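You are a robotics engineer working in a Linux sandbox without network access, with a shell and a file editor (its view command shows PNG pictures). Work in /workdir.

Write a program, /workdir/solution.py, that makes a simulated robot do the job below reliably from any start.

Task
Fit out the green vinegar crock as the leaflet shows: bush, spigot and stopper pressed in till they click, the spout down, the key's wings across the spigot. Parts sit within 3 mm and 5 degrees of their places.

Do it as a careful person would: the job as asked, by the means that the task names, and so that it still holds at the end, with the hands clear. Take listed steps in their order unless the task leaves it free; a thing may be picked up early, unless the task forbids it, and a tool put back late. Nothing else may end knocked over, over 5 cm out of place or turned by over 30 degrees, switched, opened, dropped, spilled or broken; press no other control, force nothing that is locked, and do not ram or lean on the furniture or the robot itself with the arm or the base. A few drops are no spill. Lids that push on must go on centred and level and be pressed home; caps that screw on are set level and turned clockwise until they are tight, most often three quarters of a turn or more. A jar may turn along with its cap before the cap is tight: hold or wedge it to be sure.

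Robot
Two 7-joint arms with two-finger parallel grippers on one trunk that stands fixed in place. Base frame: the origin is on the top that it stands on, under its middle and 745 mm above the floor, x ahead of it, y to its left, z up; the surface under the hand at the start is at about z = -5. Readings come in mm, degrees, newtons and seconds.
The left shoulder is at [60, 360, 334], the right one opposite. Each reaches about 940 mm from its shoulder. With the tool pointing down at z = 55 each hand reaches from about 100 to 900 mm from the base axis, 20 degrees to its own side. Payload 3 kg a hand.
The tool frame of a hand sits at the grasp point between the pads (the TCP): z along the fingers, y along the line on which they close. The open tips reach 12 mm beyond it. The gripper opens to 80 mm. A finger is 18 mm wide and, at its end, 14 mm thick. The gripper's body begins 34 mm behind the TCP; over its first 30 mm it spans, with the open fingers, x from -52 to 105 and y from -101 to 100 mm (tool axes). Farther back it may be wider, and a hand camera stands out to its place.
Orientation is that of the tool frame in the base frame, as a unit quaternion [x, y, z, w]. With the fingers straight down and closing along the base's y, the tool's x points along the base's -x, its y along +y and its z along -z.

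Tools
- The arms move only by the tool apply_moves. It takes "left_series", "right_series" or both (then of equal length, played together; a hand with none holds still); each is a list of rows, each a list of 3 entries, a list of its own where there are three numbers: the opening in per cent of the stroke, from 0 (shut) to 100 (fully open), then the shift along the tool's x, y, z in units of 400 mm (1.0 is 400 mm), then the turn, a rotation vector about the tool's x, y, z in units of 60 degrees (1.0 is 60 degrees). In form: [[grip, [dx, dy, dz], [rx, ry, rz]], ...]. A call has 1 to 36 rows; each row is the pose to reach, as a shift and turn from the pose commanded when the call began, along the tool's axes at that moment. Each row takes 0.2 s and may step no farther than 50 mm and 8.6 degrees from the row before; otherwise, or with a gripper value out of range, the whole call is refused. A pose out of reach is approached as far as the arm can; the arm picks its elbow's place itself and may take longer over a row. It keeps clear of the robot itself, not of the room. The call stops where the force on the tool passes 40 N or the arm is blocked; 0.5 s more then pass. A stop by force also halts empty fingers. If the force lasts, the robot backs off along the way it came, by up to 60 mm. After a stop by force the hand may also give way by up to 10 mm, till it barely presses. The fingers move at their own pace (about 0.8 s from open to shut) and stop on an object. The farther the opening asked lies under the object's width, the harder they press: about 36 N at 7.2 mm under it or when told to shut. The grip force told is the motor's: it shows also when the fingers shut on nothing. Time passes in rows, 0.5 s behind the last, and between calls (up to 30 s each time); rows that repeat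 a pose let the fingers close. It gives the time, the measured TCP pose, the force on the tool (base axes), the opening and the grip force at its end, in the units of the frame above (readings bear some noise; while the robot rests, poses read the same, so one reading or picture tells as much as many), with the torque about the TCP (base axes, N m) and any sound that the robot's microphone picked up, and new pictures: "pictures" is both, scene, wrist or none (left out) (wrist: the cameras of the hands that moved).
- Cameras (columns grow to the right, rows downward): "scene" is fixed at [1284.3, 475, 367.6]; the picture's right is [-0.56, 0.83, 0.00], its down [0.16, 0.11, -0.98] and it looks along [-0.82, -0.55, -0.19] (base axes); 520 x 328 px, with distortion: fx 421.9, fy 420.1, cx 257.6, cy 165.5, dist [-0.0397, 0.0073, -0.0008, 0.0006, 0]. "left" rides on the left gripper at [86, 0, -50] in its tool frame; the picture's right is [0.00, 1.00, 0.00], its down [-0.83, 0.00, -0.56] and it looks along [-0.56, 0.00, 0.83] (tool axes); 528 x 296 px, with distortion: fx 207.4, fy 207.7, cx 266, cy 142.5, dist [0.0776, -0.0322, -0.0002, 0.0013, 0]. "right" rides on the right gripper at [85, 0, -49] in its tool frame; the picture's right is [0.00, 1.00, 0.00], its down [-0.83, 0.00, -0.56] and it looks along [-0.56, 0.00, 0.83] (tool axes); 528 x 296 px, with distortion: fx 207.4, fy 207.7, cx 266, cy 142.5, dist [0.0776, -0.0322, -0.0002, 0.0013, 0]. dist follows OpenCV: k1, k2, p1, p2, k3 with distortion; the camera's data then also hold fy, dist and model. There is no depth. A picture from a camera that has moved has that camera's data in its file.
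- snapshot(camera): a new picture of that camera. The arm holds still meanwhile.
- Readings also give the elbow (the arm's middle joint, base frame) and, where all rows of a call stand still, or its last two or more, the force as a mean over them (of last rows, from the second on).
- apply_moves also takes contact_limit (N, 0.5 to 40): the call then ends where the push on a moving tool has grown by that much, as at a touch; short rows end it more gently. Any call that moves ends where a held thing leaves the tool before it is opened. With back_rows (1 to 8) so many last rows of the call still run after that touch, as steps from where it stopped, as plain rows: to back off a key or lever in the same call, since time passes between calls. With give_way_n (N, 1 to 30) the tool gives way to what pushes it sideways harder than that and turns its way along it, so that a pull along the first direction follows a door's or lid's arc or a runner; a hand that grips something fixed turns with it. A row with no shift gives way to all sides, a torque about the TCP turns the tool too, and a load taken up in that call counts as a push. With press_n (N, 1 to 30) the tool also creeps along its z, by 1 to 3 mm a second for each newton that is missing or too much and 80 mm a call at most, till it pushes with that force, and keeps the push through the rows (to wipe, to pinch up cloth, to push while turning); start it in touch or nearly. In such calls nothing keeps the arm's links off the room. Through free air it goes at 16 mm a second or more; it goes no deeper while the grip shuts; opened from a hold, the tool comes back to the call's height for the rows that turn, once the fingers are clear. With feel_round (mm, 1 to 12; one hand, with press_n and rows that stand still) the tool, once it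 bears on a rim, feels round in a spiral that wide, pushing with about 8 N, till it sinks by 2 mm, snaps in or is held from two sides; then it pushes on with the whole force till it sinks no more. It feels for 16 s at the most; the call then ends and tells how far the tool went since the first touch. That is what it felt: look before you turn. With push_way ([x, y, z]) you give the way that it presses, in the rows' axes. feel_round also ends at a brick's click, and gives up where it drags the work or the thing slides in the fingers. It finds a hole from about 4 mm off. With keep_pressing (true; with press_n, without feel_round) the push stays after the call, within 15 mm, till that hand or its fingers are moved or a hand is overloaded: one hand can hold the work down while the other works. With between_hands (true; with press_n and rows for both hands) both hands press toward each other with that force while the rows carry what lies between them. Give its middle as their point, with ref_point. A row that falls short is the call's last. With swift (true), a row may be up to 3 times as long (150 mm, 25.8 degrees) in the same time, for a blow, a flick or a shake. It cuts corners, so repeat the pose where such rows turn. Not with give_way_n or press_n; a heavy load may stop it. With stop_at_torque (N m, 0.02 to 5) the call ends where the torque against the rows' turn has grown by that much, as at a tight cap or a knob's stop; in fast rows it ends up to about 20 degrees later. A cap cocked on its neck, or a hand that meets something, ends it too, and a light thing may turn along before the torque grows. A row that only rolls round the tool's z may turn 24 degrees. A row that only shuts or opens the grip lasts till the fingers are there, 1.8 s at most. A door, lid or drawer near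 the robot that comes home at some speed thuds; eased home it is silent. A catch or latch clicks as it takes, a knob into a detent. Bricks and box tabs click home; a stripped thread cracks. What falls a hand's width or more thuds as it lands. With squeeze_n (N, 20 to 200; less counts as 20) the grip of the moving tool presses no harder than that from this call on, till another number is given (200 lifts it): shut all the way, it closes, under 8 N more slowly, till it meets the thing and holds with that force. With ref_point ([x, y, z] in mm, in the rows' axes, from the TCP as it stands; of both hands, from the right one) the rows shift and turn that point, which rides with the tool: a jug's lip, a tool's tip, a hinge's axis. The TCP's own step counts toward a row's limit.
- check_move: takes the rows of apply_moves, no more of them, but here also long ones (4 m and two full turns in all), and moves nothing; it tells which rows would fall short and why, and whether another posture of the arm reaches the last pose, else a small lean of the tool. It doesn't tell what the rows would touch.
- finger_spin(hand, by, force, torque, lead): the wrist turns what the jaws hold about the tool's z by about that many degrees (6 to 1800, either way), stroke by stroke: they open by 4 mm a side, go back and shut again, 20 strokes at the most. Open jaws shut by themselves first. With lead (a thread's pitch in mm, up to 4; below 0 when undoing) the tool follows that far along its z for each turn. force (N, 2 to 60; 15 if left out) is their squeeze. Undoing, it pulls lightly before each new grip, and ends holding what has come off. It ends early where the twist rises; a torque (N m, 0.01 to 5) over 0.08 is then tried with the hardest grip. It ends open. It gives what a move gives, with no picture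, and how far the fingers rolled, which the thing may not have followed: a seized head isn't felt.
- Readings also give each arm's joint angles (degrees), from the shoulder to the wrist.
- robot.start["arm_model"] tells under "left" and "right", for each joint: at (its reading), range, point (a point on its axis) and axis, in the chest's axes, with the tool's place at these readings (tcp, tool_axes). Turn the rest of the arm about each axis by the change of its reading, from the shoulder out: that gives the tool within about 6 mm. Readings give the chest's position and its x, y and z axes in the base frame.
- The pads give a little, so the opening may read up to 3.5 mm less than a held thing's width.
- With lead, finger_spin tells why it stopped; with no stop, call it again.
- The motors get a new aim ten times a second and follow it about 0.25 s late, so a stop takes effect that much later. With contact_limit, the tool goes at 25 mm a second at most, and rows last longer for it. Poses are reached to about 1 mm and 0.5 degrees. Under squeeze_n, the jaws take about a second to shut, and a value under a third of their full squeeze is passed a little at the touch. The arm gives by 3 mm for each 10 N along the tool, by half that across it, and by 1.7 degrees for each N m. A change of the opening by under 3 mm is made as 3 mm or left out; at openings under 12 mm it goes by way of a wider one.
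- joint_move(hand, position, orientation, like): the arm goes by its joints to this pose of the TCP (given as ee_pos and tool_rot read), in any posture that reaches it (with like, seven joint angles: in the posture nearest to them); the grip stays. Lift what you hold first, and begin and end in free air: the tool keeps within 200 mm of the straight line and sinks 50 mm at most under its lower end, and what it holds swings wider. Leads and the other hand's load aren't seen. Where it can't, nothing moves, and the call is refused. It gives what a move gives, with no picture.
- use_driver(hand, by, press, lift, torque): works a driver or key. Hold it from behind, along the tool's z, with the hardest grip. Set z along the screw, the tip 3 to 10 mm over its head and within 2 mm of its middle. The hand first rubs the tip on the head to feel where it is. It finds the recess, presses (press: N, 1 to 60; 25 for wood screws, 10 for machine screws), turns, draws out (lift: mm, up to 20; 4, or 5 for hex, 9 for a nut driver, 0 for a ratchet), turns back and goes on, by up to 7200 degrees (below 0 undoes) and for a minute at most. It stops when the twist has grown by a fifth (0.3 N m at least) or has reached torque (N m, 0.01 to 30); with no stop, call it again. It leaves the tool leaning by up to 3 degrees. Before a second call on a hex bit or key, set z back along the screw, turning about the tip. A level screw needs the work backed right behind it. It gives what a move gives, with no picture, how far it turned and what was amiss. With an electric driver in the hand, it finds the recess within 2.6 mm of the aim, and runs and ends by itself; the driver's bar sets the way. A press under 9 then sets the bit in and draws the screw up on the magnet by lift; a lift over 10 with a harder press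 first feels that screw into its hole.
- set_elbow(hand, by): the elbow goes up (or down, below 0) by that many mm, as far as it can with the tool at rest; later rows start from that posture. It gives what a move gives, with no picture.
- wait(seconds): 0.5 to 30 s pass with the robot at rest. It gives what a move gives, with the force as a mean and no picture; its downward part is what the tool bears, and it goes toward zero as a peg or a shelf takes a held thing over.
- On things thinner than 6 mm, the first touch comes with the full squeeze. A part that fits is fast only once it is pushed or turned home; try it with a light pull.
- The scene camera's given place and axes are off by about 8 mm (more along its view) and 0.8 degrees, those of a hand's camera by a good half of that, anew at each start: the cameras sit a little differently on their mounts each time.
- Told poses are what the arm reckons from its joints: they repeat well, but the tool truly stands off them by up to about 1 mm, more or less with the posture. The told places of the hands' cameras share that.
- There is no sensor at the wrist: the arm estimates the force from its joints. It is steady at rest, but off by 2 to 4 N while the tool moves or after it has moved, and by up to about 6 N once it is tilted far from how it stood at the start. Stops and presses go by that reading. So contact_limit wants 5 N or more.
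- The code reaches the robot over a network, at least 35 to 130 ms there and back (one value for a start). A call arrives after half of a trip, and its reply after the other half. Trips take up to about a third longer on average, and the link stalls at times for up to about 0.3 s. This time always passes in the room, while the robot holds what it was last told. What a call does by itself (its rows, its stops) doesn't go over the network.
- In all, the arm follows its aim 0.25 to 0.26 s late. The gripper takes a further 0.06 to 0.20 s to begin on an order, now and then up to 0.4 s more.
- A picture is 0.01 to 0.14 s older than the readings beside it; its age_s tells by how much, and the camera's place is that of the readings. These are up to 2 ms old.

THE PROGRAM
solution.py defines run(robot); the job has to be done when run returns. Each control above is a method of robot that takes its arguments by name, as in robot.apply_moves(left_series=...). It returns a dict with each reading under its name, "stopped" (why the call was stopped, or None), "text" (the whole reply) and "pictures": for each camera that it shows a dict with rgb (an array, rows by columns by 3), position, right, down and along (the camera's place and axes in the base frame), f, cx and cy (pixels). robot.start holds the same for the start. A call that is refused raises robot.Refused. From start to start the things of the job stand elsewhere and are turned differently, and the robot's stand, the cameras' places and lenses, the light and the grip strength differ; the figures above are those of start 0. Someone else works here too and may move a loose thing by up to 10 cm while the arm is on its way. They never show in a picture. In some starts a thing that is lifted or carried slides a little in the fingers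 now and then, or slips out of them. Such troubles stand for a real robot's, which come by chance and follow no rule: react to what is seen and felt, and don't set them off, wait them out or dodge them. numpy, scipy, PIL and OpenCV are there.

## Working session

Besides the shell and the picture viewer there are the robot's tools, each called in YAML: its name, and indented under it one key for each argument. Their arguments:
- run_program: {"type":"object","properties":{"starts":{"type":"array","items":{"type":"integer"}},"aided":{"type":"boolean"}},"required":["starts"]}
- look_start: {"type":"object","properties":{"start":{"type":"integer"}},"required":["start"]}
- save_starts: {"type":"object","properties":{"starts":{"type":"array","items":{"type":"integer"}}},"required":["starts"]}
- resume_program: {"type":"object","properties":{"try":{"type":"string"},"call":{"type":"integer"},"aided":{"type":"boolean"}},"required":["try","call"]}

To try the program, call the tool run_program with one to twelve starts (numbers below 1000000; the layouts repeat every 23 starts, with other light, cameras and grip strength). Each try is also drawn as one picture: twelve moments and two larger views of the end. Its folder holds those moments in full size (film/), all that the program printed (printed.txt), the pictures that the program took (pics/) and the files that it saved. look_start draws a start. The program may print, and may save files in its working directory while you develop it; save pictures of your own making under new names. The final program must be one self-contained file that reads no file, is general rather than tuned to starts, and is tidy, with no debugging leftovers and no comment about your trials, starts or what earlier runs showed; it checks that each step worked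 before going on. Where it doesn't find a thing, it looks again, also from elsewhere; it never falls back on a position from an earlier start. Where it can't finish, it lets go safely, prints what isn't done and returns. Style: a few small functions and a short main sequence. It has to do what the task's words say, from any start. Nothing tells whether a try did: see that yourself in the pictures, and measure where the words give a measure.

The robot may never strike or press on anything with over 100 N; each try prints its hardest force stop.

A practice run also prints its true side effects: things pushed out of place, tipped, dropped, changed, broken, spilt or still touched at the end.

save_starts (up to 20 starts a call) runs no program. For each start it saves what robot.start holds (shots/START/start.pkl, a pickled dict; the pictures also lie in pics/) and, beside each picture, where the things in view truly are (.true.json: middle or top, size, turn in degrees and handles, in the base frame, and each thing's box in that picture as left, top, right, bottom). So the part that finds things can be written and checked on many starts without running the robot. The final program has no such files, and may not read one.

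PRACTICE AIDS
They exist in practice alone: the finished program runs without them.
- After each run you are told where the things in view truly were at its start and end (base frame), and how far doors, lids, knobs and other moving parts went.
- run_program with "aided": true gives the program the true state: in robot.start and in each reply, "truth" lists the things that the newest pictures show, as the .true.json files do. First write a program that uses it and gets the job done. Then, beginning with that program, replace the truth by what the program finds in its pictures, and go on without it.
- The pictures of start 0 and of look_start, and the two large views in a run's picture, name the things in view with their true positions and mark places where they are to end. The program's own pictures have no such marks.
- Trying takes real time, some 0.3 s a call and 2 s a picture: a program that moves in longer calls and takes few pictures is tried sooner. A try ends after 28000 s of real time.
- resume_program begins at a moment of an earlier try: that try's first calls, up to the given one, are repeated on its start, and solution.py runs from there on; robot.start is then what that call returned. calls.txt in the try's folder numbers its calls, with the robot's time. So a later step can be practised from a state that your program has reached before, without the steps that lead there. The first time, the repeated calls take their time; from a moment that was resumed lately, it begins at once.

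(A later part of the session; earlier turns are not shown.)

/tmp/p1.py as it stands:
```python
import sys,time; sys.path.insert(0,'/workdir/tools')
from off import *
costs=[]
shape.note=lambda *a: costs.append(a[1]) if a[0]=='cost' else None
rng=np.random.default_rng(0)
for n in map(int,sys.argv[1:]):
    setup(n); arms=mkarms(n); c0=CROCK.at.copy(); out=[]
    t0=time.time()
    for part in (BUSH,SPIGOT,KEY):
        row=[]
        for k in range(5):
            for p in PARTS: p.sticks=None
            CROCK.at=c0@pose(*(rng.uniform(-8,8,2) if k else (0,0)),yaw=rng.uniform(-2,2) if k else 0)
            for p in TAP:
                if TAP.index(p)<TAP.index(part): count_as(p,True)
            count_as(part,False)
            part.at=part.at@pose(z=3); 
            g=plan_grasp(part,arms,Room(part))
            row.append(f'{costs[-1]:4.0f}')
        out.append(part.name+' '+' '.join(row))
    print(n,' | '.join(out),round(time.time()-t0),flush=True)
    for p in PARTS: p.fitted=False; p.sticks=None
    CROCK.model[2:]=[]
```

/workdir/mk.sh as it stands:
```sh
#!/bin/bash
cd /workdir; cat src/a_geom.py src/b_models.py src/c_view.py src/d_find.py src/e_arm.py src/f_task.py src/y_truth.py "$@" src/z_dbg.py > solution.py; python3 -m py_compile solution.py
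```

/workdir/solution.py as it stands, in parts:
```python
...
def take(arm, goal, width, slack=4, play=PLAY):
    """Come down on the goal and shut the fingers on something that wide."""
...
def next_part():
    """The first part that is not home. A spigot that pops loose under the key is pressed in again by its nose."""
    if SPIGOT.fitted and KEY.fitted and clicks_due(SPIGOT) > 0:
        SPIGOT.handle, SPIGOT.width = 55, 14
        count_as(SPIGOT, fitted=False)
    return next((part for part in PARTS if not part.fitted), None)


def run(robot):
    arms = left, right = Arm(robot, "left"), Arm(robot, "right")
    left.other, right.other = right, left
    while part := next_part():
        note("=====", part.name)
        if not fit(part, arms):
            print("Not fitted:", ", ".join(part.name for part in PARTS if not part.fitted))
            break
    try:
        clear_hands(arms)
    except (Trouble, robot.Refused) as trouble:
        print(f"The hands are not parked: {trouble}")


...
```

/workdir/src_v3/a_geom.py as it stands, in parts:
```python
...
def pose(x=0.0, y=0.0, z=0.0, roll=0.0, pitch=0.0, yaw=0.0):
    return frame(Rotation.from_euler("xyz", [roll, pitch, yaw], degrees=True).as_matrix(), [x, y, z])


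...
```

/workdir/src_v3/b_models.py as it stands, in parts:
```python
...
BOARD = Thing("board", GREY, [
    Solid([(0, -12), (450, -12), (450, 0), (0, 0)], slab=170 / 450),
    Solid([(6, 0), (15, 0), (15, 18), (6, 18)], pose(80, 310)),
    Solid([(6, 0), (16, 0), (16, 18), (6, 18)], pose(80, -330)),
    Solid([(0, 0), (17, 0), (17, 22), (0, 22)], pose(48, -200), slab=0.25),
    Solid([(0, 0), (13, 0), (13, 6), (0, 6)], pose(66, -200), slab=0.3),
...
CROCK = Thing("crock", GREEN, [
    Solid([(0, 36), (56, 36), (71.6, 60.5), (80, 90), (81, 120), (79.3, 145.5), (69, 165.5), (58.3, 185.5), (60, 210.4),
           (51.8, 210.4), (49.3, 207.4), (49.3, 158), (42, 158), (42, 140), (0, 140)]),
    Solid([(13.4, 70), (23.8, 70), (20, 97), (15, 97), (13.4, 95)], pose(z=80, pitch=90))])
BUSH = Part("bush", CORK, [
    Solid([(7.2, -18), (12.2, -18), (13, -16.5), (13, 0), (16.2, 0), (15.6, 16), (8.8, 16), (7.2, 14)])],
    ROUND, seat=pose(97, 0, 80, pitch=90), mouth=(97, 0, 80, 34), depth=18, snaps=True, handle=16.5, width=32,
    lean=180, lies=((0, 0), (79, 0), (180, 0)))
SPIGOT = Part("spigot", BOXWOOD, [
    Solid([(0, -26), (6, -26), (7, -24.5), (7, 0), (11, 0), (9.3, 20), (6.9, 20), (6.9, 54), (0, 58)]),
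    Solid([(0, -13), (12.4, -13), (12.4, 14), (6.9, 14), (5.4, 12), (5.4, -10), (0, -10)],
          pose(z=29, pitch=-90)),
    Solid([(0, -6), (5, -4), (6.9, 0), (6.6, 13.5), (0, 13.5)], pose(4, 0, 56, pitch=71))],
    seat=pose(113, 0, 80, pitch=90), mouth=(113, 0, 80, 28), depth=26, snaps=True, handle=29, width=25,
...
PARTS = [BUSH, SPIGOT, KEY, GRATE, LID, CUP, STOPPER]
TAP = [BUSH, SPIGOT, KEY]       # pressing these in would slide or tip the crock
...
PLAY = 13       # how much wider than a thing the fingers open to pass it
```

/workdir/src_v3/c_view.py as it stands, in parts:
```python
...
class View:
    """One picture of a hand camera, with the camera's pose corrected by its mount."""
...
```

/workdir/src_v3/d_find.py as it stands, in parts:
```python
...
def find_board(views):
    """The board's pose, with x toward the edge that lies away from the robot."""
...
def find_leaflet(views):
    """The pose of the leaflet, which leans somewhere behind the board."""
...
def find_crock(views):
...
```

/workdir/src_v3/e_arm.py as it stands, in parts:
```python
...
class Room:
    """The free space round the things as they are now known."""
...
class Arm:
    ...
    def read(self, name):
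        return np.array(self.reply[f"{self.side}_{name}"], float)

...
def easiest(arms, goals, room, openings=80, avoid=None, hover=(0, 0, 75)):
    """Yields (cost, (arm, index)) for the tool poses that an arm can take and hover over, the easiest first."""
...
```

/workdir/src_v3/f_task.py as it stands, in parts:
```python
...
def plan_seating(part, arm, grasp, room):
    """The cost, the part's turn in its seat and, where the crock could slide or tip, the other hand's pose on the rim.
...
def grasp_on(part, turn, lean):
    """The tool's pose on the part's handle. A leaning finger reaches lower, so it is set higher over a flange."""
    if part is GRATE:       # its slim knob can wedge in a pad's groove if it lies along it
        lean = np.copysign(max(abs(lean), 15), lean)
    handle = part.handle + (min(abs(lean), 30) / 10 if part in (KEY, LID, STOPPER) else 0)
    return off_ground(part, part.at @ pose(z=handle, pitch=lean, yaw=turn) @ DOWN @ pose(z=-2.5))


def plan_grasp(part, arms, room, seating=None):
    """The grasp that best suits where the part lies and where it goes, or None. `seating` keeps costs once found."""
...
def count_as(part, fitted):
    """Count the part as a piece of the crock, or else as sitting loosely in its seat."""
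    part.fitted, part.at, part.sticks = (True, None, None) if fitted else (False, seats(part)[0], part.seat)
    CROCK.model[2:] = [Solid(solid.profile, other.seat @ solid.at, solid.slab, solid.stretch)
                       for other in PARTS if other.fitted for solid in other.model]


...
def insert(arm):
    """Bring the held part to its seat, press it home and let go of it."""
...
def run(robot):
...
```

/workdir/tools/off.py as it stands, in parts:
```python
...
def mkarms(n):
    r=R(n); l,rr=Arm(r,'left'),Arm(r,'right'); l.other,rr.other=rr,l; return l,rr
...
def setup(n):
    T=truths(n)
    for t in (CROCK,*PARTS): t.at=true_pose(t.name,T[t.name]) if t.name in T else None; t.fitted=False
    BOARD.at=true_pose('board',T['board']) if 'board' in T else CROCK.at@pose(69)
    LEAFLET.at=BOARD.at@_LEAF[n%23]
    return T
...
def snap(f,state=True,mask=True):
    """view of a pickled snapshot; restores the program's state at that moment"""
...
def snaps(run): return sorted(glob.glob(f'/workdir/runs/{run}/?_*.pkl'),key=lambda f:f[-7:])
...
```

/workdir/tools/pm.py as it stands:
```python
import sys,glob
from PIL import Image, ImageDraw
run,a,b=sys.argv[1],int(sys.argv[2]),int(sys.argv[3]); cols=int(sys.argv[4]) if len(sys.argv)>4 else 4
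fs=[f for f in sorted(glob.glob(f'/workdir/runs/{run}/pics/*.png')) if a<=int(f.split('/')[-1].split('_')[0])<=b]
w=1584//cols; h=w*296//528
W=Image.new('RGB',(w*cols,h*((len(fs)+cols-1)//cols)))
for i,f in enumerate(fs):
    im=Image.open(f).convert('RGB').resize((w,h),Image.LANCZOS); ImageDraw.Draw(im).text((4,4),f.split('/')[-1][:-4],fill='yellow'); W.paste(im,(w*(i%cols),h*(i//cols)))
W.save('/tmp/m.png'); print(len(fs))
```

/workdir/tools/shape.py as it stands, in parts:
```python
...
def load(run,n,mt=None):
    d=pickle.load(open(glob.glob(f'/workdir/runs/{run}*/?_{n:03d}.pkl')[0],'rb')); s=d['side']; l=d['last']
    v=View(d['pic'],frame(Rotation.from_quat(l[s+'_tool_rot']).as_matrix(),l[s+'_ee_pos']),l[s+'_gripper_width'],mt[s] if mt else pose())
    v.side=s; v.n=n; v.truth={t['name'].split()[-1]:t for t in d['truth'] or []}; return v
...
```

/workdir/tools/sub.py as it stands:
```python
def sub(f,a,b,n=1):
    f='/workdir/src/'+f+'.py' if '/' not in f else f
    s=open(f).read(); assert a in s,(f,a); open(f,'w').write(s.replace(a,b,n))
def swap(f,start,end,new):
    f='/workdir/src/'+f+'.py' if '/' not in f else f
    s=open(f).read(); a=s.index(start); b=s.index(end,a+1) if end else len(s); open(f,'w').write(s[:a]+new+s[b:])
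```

```bash
cd /workdir && export OMP_NUM_THREADS=1 OPENBLAS_NUM_THREADS=1 && cat > /tmp/e.py <<'EOF'
import sys; sys.path.insert(0,'/workdir/tools')
from sub import sub
sub('f_task','''        for more, (_, i) in itertools.islice(easiest([arm.other], [CROCK.at @ rim for rim in rims], room, 40, busy), 1):
            best = min(best, (cost + more, turn, rims[i]), key=lambda b: b[0])
''','''        plans = ((cost + more + 20 * closer, turn, rims[i]) for closer in ((0, 15) if part.started else (0,))
                 for more, (_, i) in easiest([arm.other], CROCK.at @ rims, room, 40, busy - (0, 0, 0, closer)))
        best = min(best, next(plans, best), key=lambda b: b[0])
''')
sub('f_task','''    Where the hands have no room for that, the part is only set in loosely, to be pressed home with a better grasp.
''','''    Where the hands have no room for that, the part is only set in loosely, to be pressed home with a better grasp
    or, failing that, with the arms closer together.
''')
sub('f_task','''    arm.load, wide = None, arm.grip or min(arm.read("gripper_width") + PLAY, 80)
    force = norm(arm.felt)
''','''    force = norm(arm.felt) if arm.load else np.inf
    arm.load, wide = None, arm.grip or min(arm.read("gripper_width") + PLAY, 80)
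''')
EOF
python3 /tmp/e.py; sed -i 's/range(5)/range(3)/' /tmp/p1.py
(timeout 570 python3 /tmp/p1.py 125 0 1 2 3 4 5 6 7 8 9 11 > /tmp/o1 2>&1 & timeout 570 python3 /tmp/p1.py 14 15 16 17 18 19 20 21 22 > /tmp/o2 2>&1; wait); cat /tmp/o1 /tmp/o2
```

```text
125 bush  355  348  350 | spigot  326  330  313 | key  338  597  326 289
0 bush  283  282  283 | spigot  244  246  245 | key  248  246  247 196
14 bush  332  322  332 | spigot  305  305  304 | key  314  339  308 258
15 bush  270  268  270 | spigot  227  229  228 | key  229  229  229 183
```

```bash
cd /workdir && ps aux --sort=-%cpu | head -4 | cut -c1-150; export OMP_NUM_THREADS=1 OPENBLAS_NUM_THREADS=1 && cat > /tmp/p4.py <<'EOF'
import sys,time; sys.path.insert(0,'/workdir/tools')
from off import *
import cProfile,pstats
shape.note=lambda *a: None
setup(0); arms=mkarms(0)
count_as(BUSH,True); count_as(SPIGOT,False); SPIGOT.at=SPIGOT.at@pose(z=3)
room=Room(SPIGOT)
t=time.process_time(); w=time.time()
cProfile.run('plan_grasp(SPIGOT,arms,room)','/tmp/prof')
print(time.process_time()-t,time.time()-w)
pstats.Stats('/tmp/prof').sort_stats('cumtime').print_stats(14)
EOF
python3 /tmp/p4.py | cut -c1-130; for n in $(seq 0 22); do python3 - $n <<'EOF'
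import sys,json,glob
n=sys.argv[1]
for f in glob.glob(f'/workdir/shots/{n}/pics/*.true.json'):
    c=[t for t in json.load(open(f))['things'] if t['name']=='stoneware crock']
    if c: print(n,c[0]['centre'],c[0]['yaw'],end=' ; '); break
EOF
done
```

```text
USER       PID %CPU %MEM    VSZ   RSS TTY      STAT START   TIME COMMAND
root     16341  0.6  0.0      0     0 ?        I    Jan04   1:54 [kdamond.0]
root         1  0.4  0.3  67924 14636 ?        S<Ll Jan03   6:35 /process_api --firecracker-init --addr 0.0.0.0:2024 --max-ws-buffer-size 32768 --bloc
25.337188867 25.760707139968872
Tue Jan  5 02:07:07 2027    /tmp/prof

         20097485 function calls in 25.760 seconds

   Ordered by: cumulative time
   List reduced from 170 to 14 due to restriction <14>

   ncalls  tottime  percall  cumtime  percall filename:lineno(function)
        1    0.000    0.000   25.760   25.760 {built-in method builtins.exec}
        1    0.000    0.000   25.759   25.759 <string>:1(<module>)
        1    0.001    0.001   25.759   25.759 <string>:128(plan_grasp)
       19    0.001    0.000   25.513    1.343 <string>:91(plan_seating)
       31    0.003    0.000   25.093    0.809 <string>:108(<genexpr>)
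       19    0.000    0.000   25.092    1.321 {built-in method builtins.next}
       99    0.040    0.000   23.945    0.242 <string>:219(cheapest)
     3377    0.115    0.000   23.847    0.007 <string>:236(posture)
     6366    1.515    0.000   16.492    0.003 <string>:109(solve)
    55556    2.740    0.000    5.425    0.000 <string>:99(forward)
    49664    1.453    0.000    5.213    0.000 <string>:35(turn_between)
    12630    3.030    0.000    4.394    0.000 <string>:43(clearance)
    18466    1.072    0.000    2.569    0.000 <string>:29(apart)


0 [433.0, -98.0, 112.0] 81.0 ; 1 [469.0, -39.0, 110.0] 83.0 ; 2 [453.0, -47.0, 115.0] 78.0 ; 3 [470.0, -51.0, 110.0] 83.0 ; 4 [403.0, 67.0, 114.0] 42.0 ; 5 [415.0, 59.0, 116.0] 39.0 ; 6 [393.0, 84.0, 108.0] 44.0 ; 7 [410.0, 65.0, 109.0] 56.0 ; 8 [381.0, 57.0, 115.0] 47.0 ; 9 [427.0, -62.0, 109.0] 76.0 ; 10 [454.0, -201.0, 113.0] 88.0 ; 11 [422.0, 50.0, 114.0] 45.0 ; 12 [431.0, -47.0, 107.0] 78.0 ; 13 [450.0, 25.0, 115.0] 82.0 ; 14 [445.0, -197.0, 117.0] 89.0 ; 15 [446.0, -30.0, 111.0] 75.0 ; 16 [349.0, 93.0, 111.0] 52.0 ; 17 [436.0, -210.0, 115.0] 86.0 ; 18 [406.0, -154.0, 112.0] 78.0 ; 19 [411.0, 35.0, 114.0] 41.0 ; 20 [407.0, 66.0, 116.0] 41.0 ; 21 [399.0, 47.0, 110.0] 44.0 ; 22 [415.0, -67.0, 115.0] 77.0 ; 
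```

```bash
cd /workdir && export OMP_NUM_THREADS=1 OPENBLAS_NUM_THREADS=1 && cat > /tmp/p5.py <<'EOF'
import sys,time; sys.path.insert(0,'/workdir/tools')
from off import *
shape.note=lambda *a: None
rng=np.random.default_rng(int(sys.argv[1]))
for k in range(30):
    n=(10,14,17,18)[k%4]; a=int(rng.integers(0,26))
    setup(n); arms=mkarms(a); out=[]
    CROCK.at=CROCK.at@pose(*rng.uniform(-8,8,2),yaw=rng.uniform(-2,2))
    for part in TAP:
        for p in TAP[:TAP.index(part)]: count_as(p,True)
        count_as(part,False); part.at=part.at@pose(z=3); room=Room(part)
        ch=list(itertools.product(part.turns,range(-100,66,5))); gs=[grasp_on(part,*c) for c in ch]
        best=np.inf; m=0
        for c,(arm,i) in easiest(arms,[part.at@g for g in gs],room,part.width+PLAY):
            best=min(best,c+plan_seating(part,arm,gs[i],room)[0]); m+=1
            if best<420: break
        out.append(f'{part.name} {best:4.0f} ({m})')
    print(n,a,' | '.join(out),flush=True)
    for p in PARTS: p.fitted=False; p.sticks=None
    CROCK.model[2:]=[]
EOF
(timeout 570 python3 /tmp/p5.py 1 > /tmp/o1 2>&1 & timeout 570 python3 /tmp/p5.py 2 > /tmp/o2 2>&1; wait); cat /tmp/o1 /tmp/o2
```

```text
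10 12 bush  364 (9) | spigot  326 (3) | key  332 (5)
14 13 bush  361 (1) | spigot  304 (3) | key  336 (3)
17 6 bush  349 (1) | spigot  329 (2) | key  315 (1)
18 10 bush  289 (1) | spigot  303 (1) | key  265 (1)
10 3 bush  360 (1) | spigot  305 (3) | key  327 (1)
14 7 bush  354 (1) | spigot  306 (3) | key  336 (1)
17 1 bush  349 (1) | spigot  319 (2) | key  313 (1)
18 7 bush  287 (1) | spigot  303 (1) | key  252 (1)
10 18 bush  379 (1) | spigot  305 (3) | key  330 (1)
14 4 bush  364 (1) | spigot  305 (3) | key  332 (1)
17 20 bush  347 (1) | spigot  315 (2) | key  314 (1)
18 23 bush  289 (1) | spigot  305 (1) | key  257 (1)
10 5 bush  356 (1) | spigot  332 (2) | key  317 (1)
14 15 bush  350 (1) | spigot  320 (2) | key  313 (1)
17 14 bush  347 (1) | spigot  315 (2) | key  311 (1)
18 21 bush  286 (1) | spigot  302 (1) | key  252 (1)
10 5 bush  383 (1) | spigot  306 (3) | key  332 (1)
14 22 bush  354 (1) | spigot  305 (3) | key  337 (1)
17 6 bush  347 (1) | spigot  313 (2) | key  311 (1)
18 18 bush  290 (1) | spigot  309 (1) | key  269 (1)
10 23 bush  355 (1) | spigot  324 (2) | key  314 (1)
14 3 bush  370 (1) | spigot  305 (3) | key  317 (5)
17 11 bush  348 (1) | spigot  317 (2) | key  313 (1)
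18 23 bush  286 (1) | spigot  304 (1) | key  248 (1)
10 22 bush  349 (1) | spigot  315 (2) | key  314 (1)
14 21 bush  359 (1) | spigot  304 (3) | key  340 (1)
17 19 bush  347 (1) | spigot  313 (2) | key  312 (1)
18 4 bush  288 (1) | spigot  302 (1) | key  258 (1)
10 19 bush  364 (1) | spigot  328 (2) | key  320 (1)
14 9 bush  390 (6) | spigot  307 (3) | key  319 (5)
10 21 bush  348 (1) | spigot  315 (2) | key  313 (1)
14 6 bush  349 (1) | spigot  323 (2) | key  313 (1)
17 22 bush  347 (1) | spigot  314 (2) | key  313 (1)
18 1 bush  287 (1) | spigot  303 (1) | key  254 (1)
10 24 bush  377 (1) | spigot  307 (3) | key  333 (1)
14 10 bush  354 (1) | spigot  303 (3) | key  331 (1)
17 15 bush  349 (1) | spigot  315 (2) | key  312 (1)
18 13 bush  288 (1) | spigot  303 (1) | key  262 (1)
10 18 bush  381 (1) | spigot  312 (3) | key  325 (5)
14 2 bush  376 (1) | spigot  305 (3) | key  336 (3)
17 11 bush  349 (1) | spigot  323 (2) | key  313 (1)
18 10 bush  288 (1) | spigot  302 (1) | key  258 (1)
10 1 bush  352 (1) | spigot  323 (2) | key  314 (1)
14 21 bush  349 (1) | spigot  325 (2) | key  313 (1)
17 13 bush  349 (1) | spigot  328 (2) | key  314 (1)
18 1 bush  289 (1) | spigot  304 (1) | key  267 (1)
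10 20 bush  357 (1) | spigot  325 (2) | key  314 (1)
14 15 bush  352 (1) | spigot  305 (3) | key  330 (1)
17 4 bush  347 (1) | spigot  315 (2) | key  310 (1)
18 2 bush  289 (1) | spigot  303 (1) | key  260 (1)
10 16 bush  385 (4) | spigot  308 (3) | key  336 (3)
14 13 bush  392 (8) | spigot  308 (3) | key  321 (5)
17 14 bush  347 (1) | spigot  314 (2) | key  310 (1)
18 5 bush  289 (1) | spigot  304 (1) | key  258 (1)
10 2 bush  343 (10) | spigot  313 (3) | key  326 (5)
14 0 bush  367 (1) | spigot  309 (3) | key  323 (5)
17 9 bush  347 (1) | spigot  315 (2) | key  312 (1)
18 11 bush  284 (1) | spigot  302 (1) | key  246 (1)
10 22 bush  350 (1) | spigot  324 (2) | key  313 (1)
14 3 bush  383 (1) | spigot  309 (3) | key  321 (5)
```

```bash
cd /workdir && export OMP_NUM_THREADS=1 OPENBLAS_NUM_THREADS=1 && cat > /tmp/p6.py <<'EOF'
import sys,time; sys.path.insert(0,'/workdir/tools')
from off import *
from PIL import Image
np.set_printoptions(suppress=True,precision=2,linewidth=200)
S=snaps('073_start125'); 
mounts={}
for f in S[8:]:
    v=snap(f,state=False); mounts.setdefault(v.side,v.mount)
    if len(mounts)==2: break
views=[]
for nm,ref in (('009_left',S[3]),('019_right',S[7])):
    pic=json.load(open(f'/workdir/runs/072_start125/pics/{nm}.json')); pic['rgb']=np.array(Image.open(f'/workdir/runs/072_start125/pics/{nm}.png'))[...,:3]
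    r=snap(ref,state=False); print(pic['position'],r.lens['position'])
    views.append(View(pic,r.tool,80,mounts[nm[4:]]))
BOARD.at=find_board(views); CROCK.at=find_crock(views); find_leaflet(views)
EOF
python3 /tmp/p6.py > /tmp/o1 2>&1 & sed 's/a=int(rng.integers(0,26))/a=125/; s/(10,14,17,18)\[k%4\]/125/; s/range(30)/range(10)/; s/-8,8,2/-3,3,2/; s/uniform(-2,2)/uniform(-1.5,1.5)/; s/part.at@pose(z=3)/part.at@pose(z=3,pitch=rng.uniform(-2,3),roll=rng.uniform(-1,1))/' /tmp/p5.py > /tmp/p7.py; OMP_NUM_THREADS=1 OPENBLAS_NUM_THREADS=1 timeout 500 python3 /tmp/p7.py 3; wait; cat /tmp/o1
```

```text
125 125 bush  370 (9) | spigot  599 (19) | key  341 (4)
125 125 bush  366 (9) | spigot  328 (3) | key  332 (5)
125 125 bush  347 (11) | spigot  306 (3) | key  327 (3)
125 125 bush  369 (9) | spigot  600 (18) | key  596 (29)
125 125 bush  368 (11) | spigot  338 (8) | key  335 (4)
125 125 bush  357 (12) | spigot  319 (3) | key  321 (4)
125 125 bush  367 (9) | spigot  599 (19) | key  326 (4)
125 125 bush  362 (12) | spigot  326 (3) | key  320 (3)
125 125 bush  358 (9) | spigot  316 (3) | key  322 (4)
125 125 bush  374 (12) | spigot  599 (19) | key  598 (32)
[367.7, 198.4, 545.8] [367.6 198.4 545.4]
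[367.6, -199.4, 544.5] [ 368.4 -199.7  544.4]
board 1.1879779
crock 1.5544696
leaflet 0.388234 [-218.7   247.38]
```

```bash
cd /workdir && ./mk.sh && sed -i 's/((0, 15) if part.started else (0,))/((15,) if part.started else ())/; s/    while part := next_part():/    while (part := next_part()) in TAP:/' solution.py && grep -n "if part.started else ())\|next_part()) in TAP" solution.py
```

```text
992:        plans = ((cost + more + 20 * closer, turn, rims[i]) for closer in ((15,) if part.started else ())
1459:    while (part := next_part()) in TAP:
```

run_program:
  starts: [125,106,109,102]
  aided: true

```text
start 125: the program ran to its end; ended at 664 s after 349 calls; force stops 0; side effects: none; picture: runs/075_start125/film.png
truly, at the start (base frame, mm): spigot key middle [462.0, 87.0, 32.0], turned 168.0 degrees; round wooden grate middle [434.0, -630.0, 36.0], turned -94.0 degrees; stoneware lid middle [488.0, 215.0, 30.0], turned -116.0 degrees; filling cup middle [583.0, -626.0, 42.0], turned -20.0 degrees; cork bush middle [564.0, -405.0, 32.0], turned 88.0 degrees; boxwood spigot middle [589.0, 4.0, 38.0], turned 88.0 degrees; knobbed stopper middle [386.0, -16.0, 28.0], turned -41.0 degrees; stoneware crock middle [454.0, -201.0, 115.0], turned 88.0 degrees; crock parts board middle [514.0, -203.0, 20.0], turned 88.0 degrees
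truly, at the end (base frame, mm): spigot key middle [585.0, -204.0, 103.0], turned -91.0 degrees; round wooden grate middle [434.0, -631.0, 36.0], turned -94.0 degrees; stoneware lid middle [489.0, 215.0, 30.0], turned -116.0 degrees; filling cup middle [583.0, -627.0, 42.0], turned -20.0 degrees; cork bush middle [540.0, -203.0, 90.0], turned 88.0 degrees; boxwood spigot middle [578.0, -204.0, 86.0], turned 88.0 degrees; knobbed stopper middle [387.0, -16.0, 28.0], turned -41.0 degrees
truly, parts that move: brown carton left bottom flap turns from 90 (shut) to 0 (open) degrees: 0 at the start, 0 to 0 on the way, 0 at the end; brown carton front bottom flap turns from 90 (shut) to 0 (open) degrees: 0 at the start, 0 to 0 on the way, 0 at the end; brown carton back bottom flap turns from 90 (shut) to 0 (open) degrees: 0 at the start, 0 to 0 on the way, 0 at the end

start 106: the program ran to its end; ended at 679 s after 345 calls; force stops 0; side effects: none; picture: runs/075_start106/film.png
truly, at the start (base frame, mm): spigot key middle [617.0, 66.0, 27.0], turned 9.0 degrees; round wooden grate middle [375.0, -595.0, 31.0], turned -46.0 degrees; stoneware lid middle [457.0, 185.0, 25.0], turned -23.0 degrees; filling cup middle [555.0, -628.0, 37.0], turned 18.0 degrees; cork bush middle [557.0, -399.0, 27.0], turned 89.0 degrees; boxwood spigot middle [577.0, 10.0, 34.0], turned 89.0 degrees; knobbed stopper middle [437.0, 32.0, 24.0], turned 152.0 degrees; stoneware crock middle [445.0, -197.0, 110.0], turned 89.0 degrees; crock parts board middle [505.0, -198.0, 16.0], turned 89.0 degrees
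truly, at the end (base frame, mm): spigot key middle [578.0, -195.0, 99.0], turned 89.0 degrees; round wooden grate middle [376.0, -595.0, 31.0], turned -46.0 degrees; stoneware lid middle [457.0, 185.0, 25.0], turned -23.0 degrees; filling cup middle [555.0, -628.0, 37.0], turned 18.0 degrees; cork bush middle [533.0, -195.0, 85.0], turned 90.0 degrees; boxwood spigot middle [570.0, -195.0, 82.0], turned 90.0 degrees; knobbed stopper middle [437.0, 31.0, 24.0], turned 152.0 degrees

start 109: the program ran to its end; ended at 611 s after 290 calls; force stops 0; side effects: none; picture: runs/075_start109/film.png
truly, at the start (base frame, mm): spigot key middle [609.0, 131.0, 30.0], turned -134.0 degrees; round wooden grate middle [427.0, -481.0, 34.0], turned 126.0 degrees; stoneware lid middle [437.0, 204.0, 28.0], turned -128.0 degrees; filling cup middle [381.0, -619.0, 40.0], turned -56.0 degrees; cork bush middle [541.0, -417.0, 30.0], turned 87.0 degrees; boxwood spigot middle [576.0, -8.0, 36.0], turned 86.0 degrees; knobbed stopper middle [402.0, 2.0, 26.0], turned -20.0 degrees; stoneware crock middle [436.0, -210.0, 113.0], turned 86.0 degrees; crock parts board middle [497.0, -214.0, 18.0], turned 86.0 degrees; leaflet middle [214.0, 77.0, 128.0], turned 88.0 degrees
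truly, at the end (base frame, mm): spigot key middle [568.0, -216.0, 102.0], turned -93.0 degrees; round wooden grate middle [427.0, -481.0, 34.0], turned 126.0 degrees; stoneware lid middle [437.0, 204.0, 28.0], turned -128.0 degrees; filling cup middle [381.0, -619.0, 40.0], turned -56.0 degrees; cork bush middle [523.0, -214.0, 88.0], turned 87.0 degrees; boxwood spigot middle [560.0, -215.0, 84.0], turned 87.0 degrees; knobbed stopper middle [402.0, 2.0, 26.0], turned -20.0 degrees
truly, parts that move: brown carton left bottom flap turns from 90 (shut) to 0 (open) degrees: 0 at the start, 0 to 0 on the way, 0 at the end; brown carton front bottom flap turns from 90 (shut) to 0 (open) degrees: 0 at the start, 0 to 0 on the way, 0 at the end; brown carton back bottom flap turns from 90 (shut) to 0 (open) degrees: 0 at the start, 0 to 0 on the way, 0 at the end; brown carton right bottom flap turns from 90 (shut) to 0 (open) degrees: -0 at the start, -0 to -0 on the way, -0 at the end
bush: the right hand met something on its way down

start 102: the program ran to its end; ended at 715 s after 252 calls; force stops 0; side effects: none; picture: runs/075_start102/film.png
truly, at the start (base frame, mm): spigot key middle [461.0, 87.0, 28.0], turned 168.0 degrees; round wooden grate middle [434.0, -630.0, 32.0], turned -94.0 degrees; stoneware lid middle [488.0, 215.0, 26.0], turned -116.0 degrees; filling cup middle [583.0, -626.0, 38.0], turned -20.0 degrees; cork bush middle [564.0, -405.0, 28.0], turned 88.0 degrees; boxwood spigot middle [589.0, 4.0, 35.0], turned 88.0 degrees; knobbed stopper middle [386.0, -16.0, 25.0], turned -41.0 degrees; stoneware crock middle [454.0, -201.0, 111.0], turned 88.0 degrees; crock parts board middle [514.0, -203.0, 17.0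], turned 88.0 degrees
truly, at the end (base frame, mm): spigot key middle [462.0, 87.0, 28.0], turned 169.0 degrees; round wooden grate middle [434.0, -630.0, 32.0], turned -94.0 degrees; stoneware lid middle [489.0, 215.0, 26.0], turned -116.0 degrees; filling cup middle [583.0, -626.0, 38.0], turned -20.0 degrees; cork bush middle [557.0, -196.0, 23.0], turned 170.0 degrees; boxwood spigot middle [589.0, 4.0, 35.0], turned 88.0 degrees; knobbed stopper middle [387.0, -16.0, 25.0], turned -41.0 degrees
bush: the right hand did not get a proper grip
bush: the right hand did not get a proper grip
bush: the right hand did not get a proper grip
bush: the right hand did not get a proper grip
bush: the right hand did not get a proper grip
bush: the right hand did not get a proper grip
bush: the right hand did not get a proper grip
Not fitted: bush, spigot, key, grate, lid, cup, stopper
```

```bash
cd /workdir && ./lg 075_start102 | cut -c1-170 | sed -n '18,75p'; grep -B3 "TROUBLE" runs/075_start102/log.txt | grep -v "^#" | cut -c1-150 | head -12; ./lg 075_start109 | grep -B14 -A14 TROUBLE | cut -c1-150
```

```text
# survey cup err [ 0.4 -0.3 0.4] tilt 0
# find spigot 1.64
# survey spigot err [1.2 0.3 0. ] yaw -0.2 tilt 90
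# find stopper 1.35
# survey stopper err [ 2.2 -0.3 -0.1] tilt 0
# find bush 1.64
# survey bush err [0.1 0. 0.4] yaw 0.0 tilt 90
# find key 1.73
# survey key err [-0.1 0. 0.4] yaw 0.2 tilt 0
# cost 445.16
# cost 445.16
# plan bush right 60.0 plan_grasp 32 True
# travel right 1 0 0.8 (80, (0, 0, 0, 0, 0, 0, 0))
# track bush 0.84 0.85
# hover bush err [-0.2 0.2 0.3] yaw -0.3 tilt 90
# track bush 0.79 0.85
# near bush err [-0.2 0.3 0.2] yaw -0.2 tilt 90
# slid 3.5 [ 1.05 0.39 -0.77] [ 0.41 -0.5 0.72] 0.65 0.65
# travel right 7 0 1.8 (180, (0, 0, 0, 0, 0, 0, 0))
# slid 1.8 [ 0.22 -0.08 -0.1 ] [ 0.25 -0.03 0.44] 0.79 0.79
# aim crock err [0.3 0.9 0.3] yaw -0.6 tilt 90 0.72 [ 1.67 0.73 -0.1 ]
# slid inf [ 0.38 -0.04 0.22] [0.32 0.19 0.57] 0.75 0.75
# before bush err [ 0.1 0.2 -0.3] yaw 1.2 tilt 89
60 right {contact_limit: 7} t=150.9 p=[561.5, -204.3, 88.3] F=[1.7, -1.9, 0.1] w=31.0/45.2 q=[0, 42, 25, 97, -25, 86, -132] stopped in row 11: TOUCH
# short 1.28
# press 9 2.27 1 [-0.02 -0.39 -1.1 ]
# short 0.97
# press 9 2.27 0 [-0.02 -0.39 -1.1 ]
# press 2 -0.11 1 [-0. -0.1 0.1]
# short 1.27 0
# cost 614.8
# plan bush right 35.0 plan_grasp 32 True
# travel right 1 0 1.46 (80, (0, -12, 0, 0, 0, 0, 0))
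# track bush 0.62 0.89
# hover bush err [-0.2 0.7 0.3] yaw -8.6 tilt 104
# cost 609.56
# plan bush right 60.0 plan_grasp 32 True
# travel right 3 0 1.41 (80, (0, -12, 0, 0, 0, 0, 0))
# track bush 0.73 0.84
# hover bush err [ 0.1 0.4 -0.1] yaw -8.7 tilt 104
# near bush err [-0. 0.5 -0.2] yaw -8.6 tilt 104
# travel left 1 0 0.8 (80, (0, 0, 0, 0, 0, 0, 0))
# rim crock err [-1.5 0.7 -0.4] yaw -0.6 tilt 90 0.61 [-1.81 -0.22 -0.69]
# press 22 2.3 7 [-3. 5.4 0. ]
# press 33 33.5 2 [-0. -0.02 0.7 ]
# press 2 2.5 0 [-0. -0.02 0.7 ]
# short 3.21 0
# press 33 32.58 6 [-0.02 -0.48 -0. ]
# press 2 1.58 0 [-0.02 -0.48 -0. ]
# press 0 -2.3 3 [ 1. -4.6 0. ]
# travel right 1 0 1.04 (80, (0, 0, 0, 0, 0, 0, 0))
# cost 608.08
# plan bush right 35.0 plan_grasp 32 True
# travel left 1 0 0.8 (80, (0, 0, 0, 0, 0, 0, 0))
# travel right 1 0 0.8 (80, (0, 0, 0, 0, 0, 0, 0))
# track bush 0.08 0.58
# hover bush err [-14.6 -6. 62.6] yaw -82.0 tilt 180
# near bush err [-14.4 -4.5 60.2] yaw -81.0 tilt 180
136 apply_moves right {'contact_limit': 8} t=368.0 p=[562.3, -201.9, 83.6] F=[-1.9, -1.5, -0.2] w=45.0/0.0 q=[-8, 55, 20, 82, 13, 101, -6] 
137 apply_moves right {'squeeze_n': 60} t=370.0 p=[562.3, -201.9, 83.6] F=[-1.8, -1.5, -0.2] w=0.0/34.8 q=[-8, 54, 20, 82, 13, 101, -6] 
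--
155 apply_moves right {'contact_limit': 8} t=425.2 p=[561.8, -207.1, 83.4] F=[-1.9, -1.3, 0.8] w=45.0/0.1 q=[-6, 57, 17, 79, 16, 106, -5] 
156 apply_moves right {'squeeze_n': 60} t=427.1 p=[561.9, -207.1, 83.4] F=[-1.9, -1.3, 0.8] w=0.0/34.9 q=[-6, 57, 17, 79, 16, 106, -5] 
--
173 apply_moves right {'contact_limit': 8} t=480.1 p=[560.6, -208.4, 87.5] F=[-2.1, -3.0, 0.4] w=45.0/0.1 q=[-6, 48, 16, 91, 17, 93, -9] 
174 apply_moves right {'squeeze_n': 60} t=482.2 p=[560.6, -208.4, 87.6] F=[-2.0, -2.9, 0.3] w=0.0/34.5 q=[-6, 48, 16, 91, 17, 93, -9] 
--
190 apply_moves right {'contact_limit': 8} t=535.0 p=[561.6, -206.6, 83.5] F=[-1.7, -2.8, 0.9] w=44.5/0.1 q=[-4, 53, 14, 83, 16, 101, -9] 
191 apply_moves right {'squeeze_n': 60} t=537.0 p=[561.6, -206.7, 83.6] F=[-1.7, -2.8, 0.9] w=0.0/35.1 q=[-4, 53, 14, 83, 16, 101, -9] 
--
# press 2 0.43 2 [-0.17 -2.29 0.4 ]
# short 0.88 0
# cost 613.64
# plan bush right 35.0 plan_grasp 32 True
# travel right 1 0 1.43 (80, (0, -12, 0, 0, 0, 0, 0))
# track bush 0.58 0.95
# hover bush err [ 0.9 -0.2 -0.2] yaw -4.2 tilt 95
# cost 612.56
# plan bush right 35.0 plan_grasp 32 True
# travel right 1 0 0.8 (80, (0, 0, 0, 0, 0, 0, 0))
# track bush 0.59 0.95
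# hover bush err [ 0.8 -0.5 0.2] yaw -3.9 tilt 95
# near bush err [ 0.8 -0.1 -0.4] yaw -4.1 tilt 95
86 right {contact_limit: 8} t=248.7 p=[546.8, -218.4, 108.2] F=[-0.1, -2.8, 2.7] w=45.0/0.1 q=[-2, 46, 9, 91, 21, 100, -11] stopped in row 8: TOUCH
# TROUBLE the right hand met something on its way down
# travel right 1 0 0.8 (80, (0, 0, 0, 0, 0, 0, 0))
# cost 617.59
# plan bush right 45.0 plan_grasp 32 True
# travel right 1 0 0.8 (80, (0, 0, 0, 0, 0, 0, 0))
# track bush 0.72 0.83
# hover bush err [-0.3 0.4 -0.8] yaw -8.1 tilt 103
# near bush err [-0. 0.2 -0.7] yaw -7.7 tilt 103
# travel left 1 0 0.8 (80, (0, 0, 0, 0, 0, 0, 0))
# rim crock err [-1.6 0.3 -0.7] yaw -1.1 tilt 90 0.67 [-3.24 -0.77 -0.25]
# press 22 -0.2 8 [-1.7 4.8 0. ]
# press 33 34.46 2 [ 0.06 0.79 -3.6 ]
# press 2 2.44 1 [ 0.14 1.97 -4. ]
# short 0.83 0
125 right {contact_limit: 7} t=341.3 p=[557.1, -218.1, 87.9] F=[0.1, -1.8, 0.1] w=12.1/0.1 q=[-6, 42, 13, 99, 21, 84, -191] stopped in row 8: TOUCH
```

```bash
cd /workdir && python3 - <<'EOF'
import glob,re,numpy as np
rows=[]
for f in sorted(glob.glob('runs/0[4-7]*/log.txt')):
    last=None
    for l in open(f):
        m=re.match(r'# track (\w+) (\S+) (\S+)',l)
        if m: last=(m[1],float(m[2]),float(m[3]))
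        m=re.match(r'# CHECK hover (\w+) err \[([^\]]*)\]',l)
        if m and last: rows.append((f.split('/')[1],*last,round(float(np.linalg.norm([float(x) for x in m[2].split()])),1)))
        m=re.match(r'# CHECK hover (\w+) at',l)
        if m and last: rows.append((f.split('/')[1],*last,-1))
print(len(rows))
print('good, lowest cover'); [print(r) for r in sorted([r for r in rows if r[4]<5],key=lambda r:r[2])[:12]]
print('bad'); [print(r) for r in rows if r[4]>=5]
EOF
```

```text
732
good, lowest cover
('071_start107', 'key', 0.39, 0.79, 1.5)
('047_start61', 'key', 0.4, 0.79, 1.4)
('045_start38', 'key', 0.42, 0.79, 0.8)
('045_start41', 'key', 0.42, 0.6, 0.8)
('045_start41', 'key', 0.43, 0.59, 1.4)
('045_start41', 'key', 0.43, 0.64, 1.7)
('045_start41', 'key', 0.44, 0.6, 0.9)
('045_start41', 'key', 0.44, 0.64, 1.5)
('045_start41', 'key', 0.45, 0.62, 1.2)
('045_start41', 'key', 0.45, 0.6, 1.6)
('045_start41', 'key', 0.45, 0.58, 1.2)
('045_start41', 'key', 0.45, 0.6, 1.1)
bad
('062_start89', 'bush', 0.84, 0.82, 6.1)
('062_start89', 'spigot', 0.85, 0.64, 5.7)
('062_start89', 'spigot', 0.83, 0.66, 5.2)
('062_start89', 'key', 0.57, 0.82, 6.6)
('071_start107', 'key', 0.51, 0.4, 1078.0)
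('071_start107', 'key', 0.45, 0.37, 1078.3)
('075_start102', 'bush', 0.08, 0.58, 64.6)
('075_start102', 'bush', 0.13, 0.61, 65.6)
('075_start102', 'bush', 0.1, 0.53, 66.1)
('075_start102', 'bush', 0.1, 0.61, 62.8)
('075_start102', 'bush', 0.19, 0.49, 67.2)
('075_start102', 'bush', 0.09, 0.52, 65.0)
('075_start102', 'bush', 0.08, 0.63, 66.3)
```

```bash
cd /workdir && cat > /tmp/e.py <<'EOF'
import sys; sys.path.insert(0,'/workdir/tools')
from sub import sub
sub('f_task','''    take(arm, goal, grasp.width, 4 if grasp.proper else 40)
''','''    try:
        take(arm, goal, grasp.width, 4 if grasp.proper else 40)
    finally:
        if arm.read("gripper_width") < 5:       # the fingers shut on nothing
            part.at = part.sticks = None
''')
EOF
python3 /tmp/e.py && ./mk.sh && sed -i 's/((0, 15) if part.started else (0,))/((15,) if part.started else () if part is BUSH and not part.strayed else (0,))/; s/    while part := next_part():/    while (part := next_part()) is BUSH:/' solution.py && grep -c "not part.strayed else\|next_part()) is BUSH" solution.py; ./lg 073_start121 | awk '/===== cup/,/===== stopper/' | head -20 | cut -c1-150;  ./lg 073_start121 "MOVED|survey cup|find cup"
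```

```text
2
# ===== cup
# cost 133.41
# cost 133.41
# plan cup left 30.0 plan_grasp 41 True
# travel left 3 0 1.4 (80, (0, -12, 0, 0, 0, 0, 0))
# track cup 0.87 0.75
# hover cup err [-0.1 0.5 -0.8] tilt 0
# track cup 0.86 0.78
# near cup err [ 0. 0.5 -0.6] tilt 0
# slid 3.5 [ 0.55 0.28 -0.99] [ 0.06 -0.8 -0.04] 0.78 0.78
# travel left 1 0 0.95 (80, (0, 0, 0, 0, 0, 0, 0))
# slid 1.8 [ 0.1 -0.16 0.48] [-0.01 -0.02 0.01] 0.9 0.9
# aim crock err [-1. -0.3 0. ] yaw -0.8 tilt 90 0.5 [ 1.54 -0.67 1.14]
# slid inf [ 0.15 -0.11 0.23] [ 0.07 0.08 -0.04] 0.87 0.87
# before cup err [-0.6 -0.5 0.1] tilt 0
364 left {contact_limit: 7} t=685.5 p=[387.6, 90.5, 270.4] F=[-1.5, -0.2, 2.4] w=42.0/42.7 q=[50, 2, -10, 124, -1, 85, -183] stopped in row 16: TOUCH
# short -0.32
# press 9 -0.0 2 [-3.1 1.2 -0. ]
# short -0.42
# press 9 -0.0 0 [-3.1 1.2 -0. ]
# find cup 1.54
# survey cup err [-1.3 -0. -0.3] tilt 0
```

run_program:
  starts: [102]
  aided: true

```text
start 102: the program ran to its end; ended at 317 s after 135 calls; force stops 0; side effects: none; picture: runs/076_start102/film.png
truly, at the start (base frame, mm): spigot key middle [461.0, 87.0, 28.0], turned 168.0 degrees; round wooden grate middle [434.0, -630.0, 32.0], turned -94.0 degrees; stoneware lid middle [488.0, 215.0, 26.0], turned -116.0 degrees; filling cup middle [583.0, -626.0, 38.0], turned -20.0 degrees; cork bush middle [564.0, -405.0, 28.0], turned 88.0 degrees; boxwood spigot middle [589.0, 4.0, 35.0], turned 88.0 degrees; knobbed stopper middle [386.0, -16.0, 25.0], turned -41.0 degrees; stoneware crock middle [454.0, -201.0, 111.0], turned 88.0 degrees; crock parts board middle [514.0, -203.0, 17.0], turned 88.0 degrees
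truly, at the end (base frame, mm): spigot key middle [461.0, 87.0, 28.0], turned 169.0 degrees; round wooden grate middle [434.0, -630.0, 32.0], turned -94.0 degrees; stoneware lid middle [488.0, 215.0, 26.0], turned -116.0 degrees; filling cup middle [583.0, -626.0, 38.0], turned -20.0 degrees; cork bush middle [541.0, -204.0, 86.0], turned 88.0 degrees; boxwood spigot middle [589.0, 4.0, 35.0], turned 88.0 degrees; knobbed stopper middle [386.0, -16.0, 25.0], turned -41.0 degrees
```

```bash
cd /workdir && ./mk.sh && sed -i 's/    while part := next_part():/    BUSH.sticks = BUSH.seat\n    while (part := next_part()) is BUSH:/' solution.py; ls runs/072_start121/pics/*.png | sed 's/.*\///; s/.png//' | tail -50 | tr '\n' ' '
```

```text
295_right 312_left 314_left 317_left 320_left 326_left 328_left 331_left 370_left 372_left 380_left 382_left 385_left 388_left 396_left 398_left 401_left 408_left 410_left 416_left 418_left 421_left 425_left 427_left 435_right 437_right 451_left 453_left 456_left 459_left 476_right 478_right 487_left 489_left 492_left 495_left 500_left 502_left 505_left 516_left 518_left 523_left 525_left 528_left 531_left 539_left 541_left 544_left 558_left 560_left 
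```

run_program:
  starts: [102]
  aided: true

```text
start 102: the program ran to its end; ended at 479 s after 159 calls; force stops 0; side effects: none; picture: runs/077_start102/film.png
truly, at the start (base frame, mm): spigot key middle [461.0, 87.0, 28.0], turned 168.0 degrees; round wooden grate middle [434.0, -630.0, 32.0], turned -94.0 degrees; stoneware lid middle [488.0, 215.0, 26.0], turned -116.0 degrees; filling cup middle [583.0, -626.0, 38.0], turned -20.0 degrees; cork bush middle [564.0, -405.0, 28.0], turned 88.0 degrees; boxwood spigot middle [589.0, 4.0, 35.0], turned 88.0 degrees; knobbed stopper middle [386.0, -16.0, 25.0], turned -41.0 degrees; stoneware crock middle [454.0, -201.0, 111.0], turned 88.0 degrees; crock parts board middle [514.0, -203.0, 17.0], turned 88.0 degrees
truly, at the end (base frame, mm): spigot key middle [461.0, 87.0, 28.0], turned 169.0 degrees; round wooden grate middle [434.0, -630.0, 32.0], turned -94.0 degrees; stoneware lid middle [488.0, 215.0, 26.0], turned -116.0 degrees; filling cup middle [583.0, -626.0, 38.0], turned -20.0 degrees; cork bush middle [541.0, -203.0, 86.0], turned 88.0 degrees; boxwood spigot middle [588.0, 4.0, 35.0], turned 88.0 degrees; knobbed stopper middle [386.0, -16.0, 25.0], turned -41.0 degrees
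```

```bash
cd /workdir && ./lg 077_start102 "bush|TROUBLE" | cut -c1-120 | head -12; python3 tools/pm.py 072_start121 476 528 4
```

```text
# ===== bush
# plan bush right 50.0 plan_grasp 32 True
# track bush 0.2 0.38
# hover bush none
# find bush 1.61
# search bush err [-1.5 -0.8 -0.4] yaw -0.3 tilt 90
# plan bush right 45.0 plan_grasp 32 True
# track bush 0.93 0.83
# hover bush err [0.1 0.7 0.2] yaw -0.0 tilt 90
# track bush 0.92 0.88
# near bush err [-0.1 0.6 0.4] yaw -0.1 tilt 90
# before bush err [0.6 0.1 0.2] yaw 0.8 tilt 91
14
```

View /tmp/m.png

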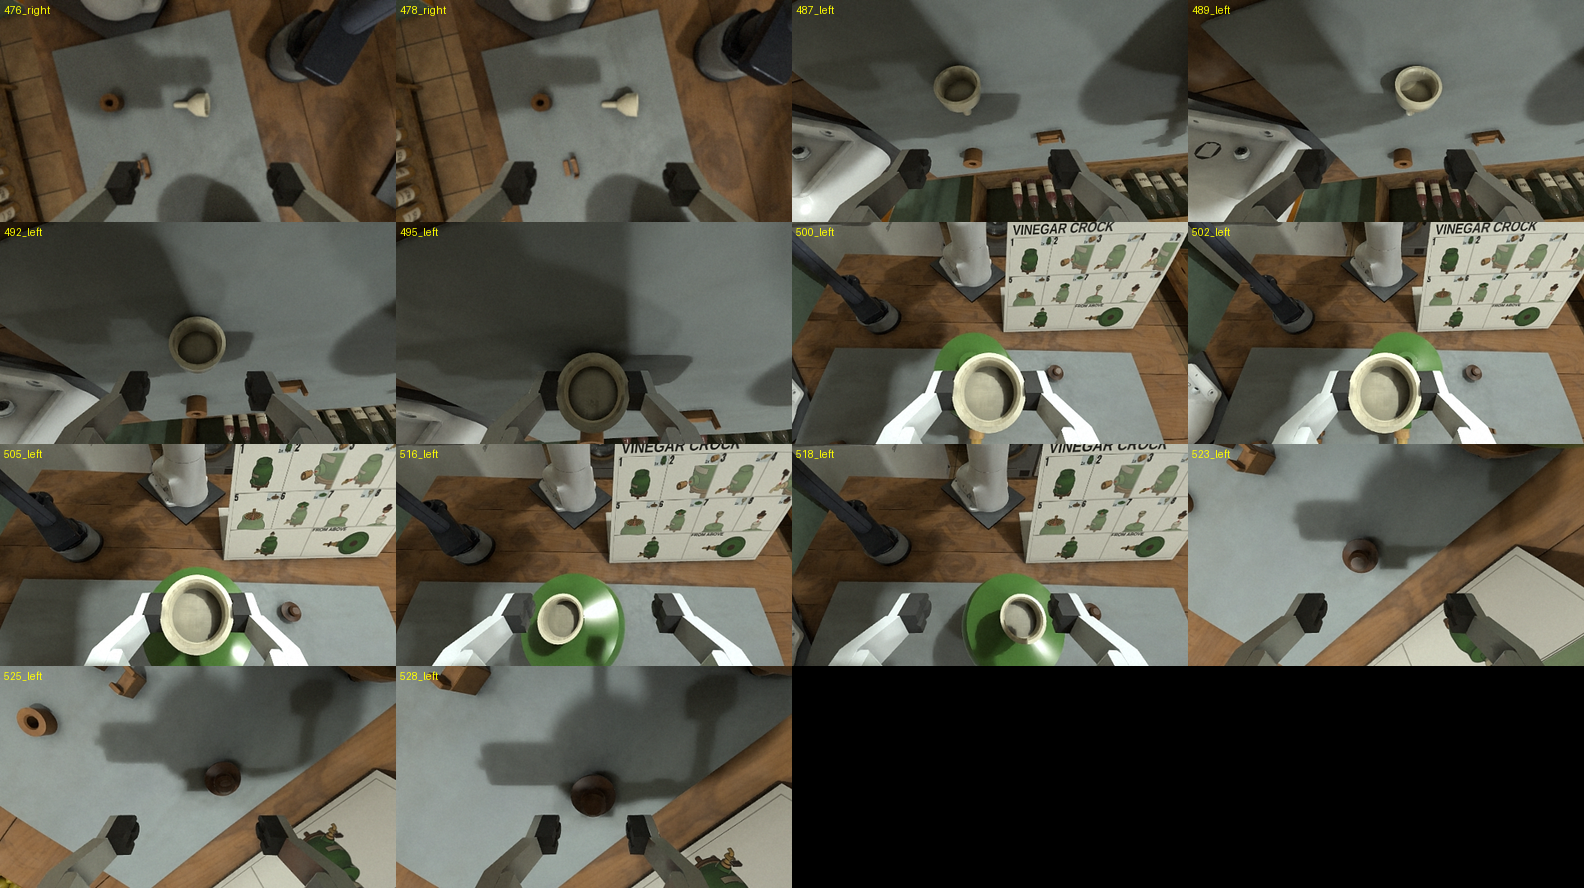

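```bash
cd /workdir && python3 tools/pm.py 072_start121 408 459 4
```

```text
13
```

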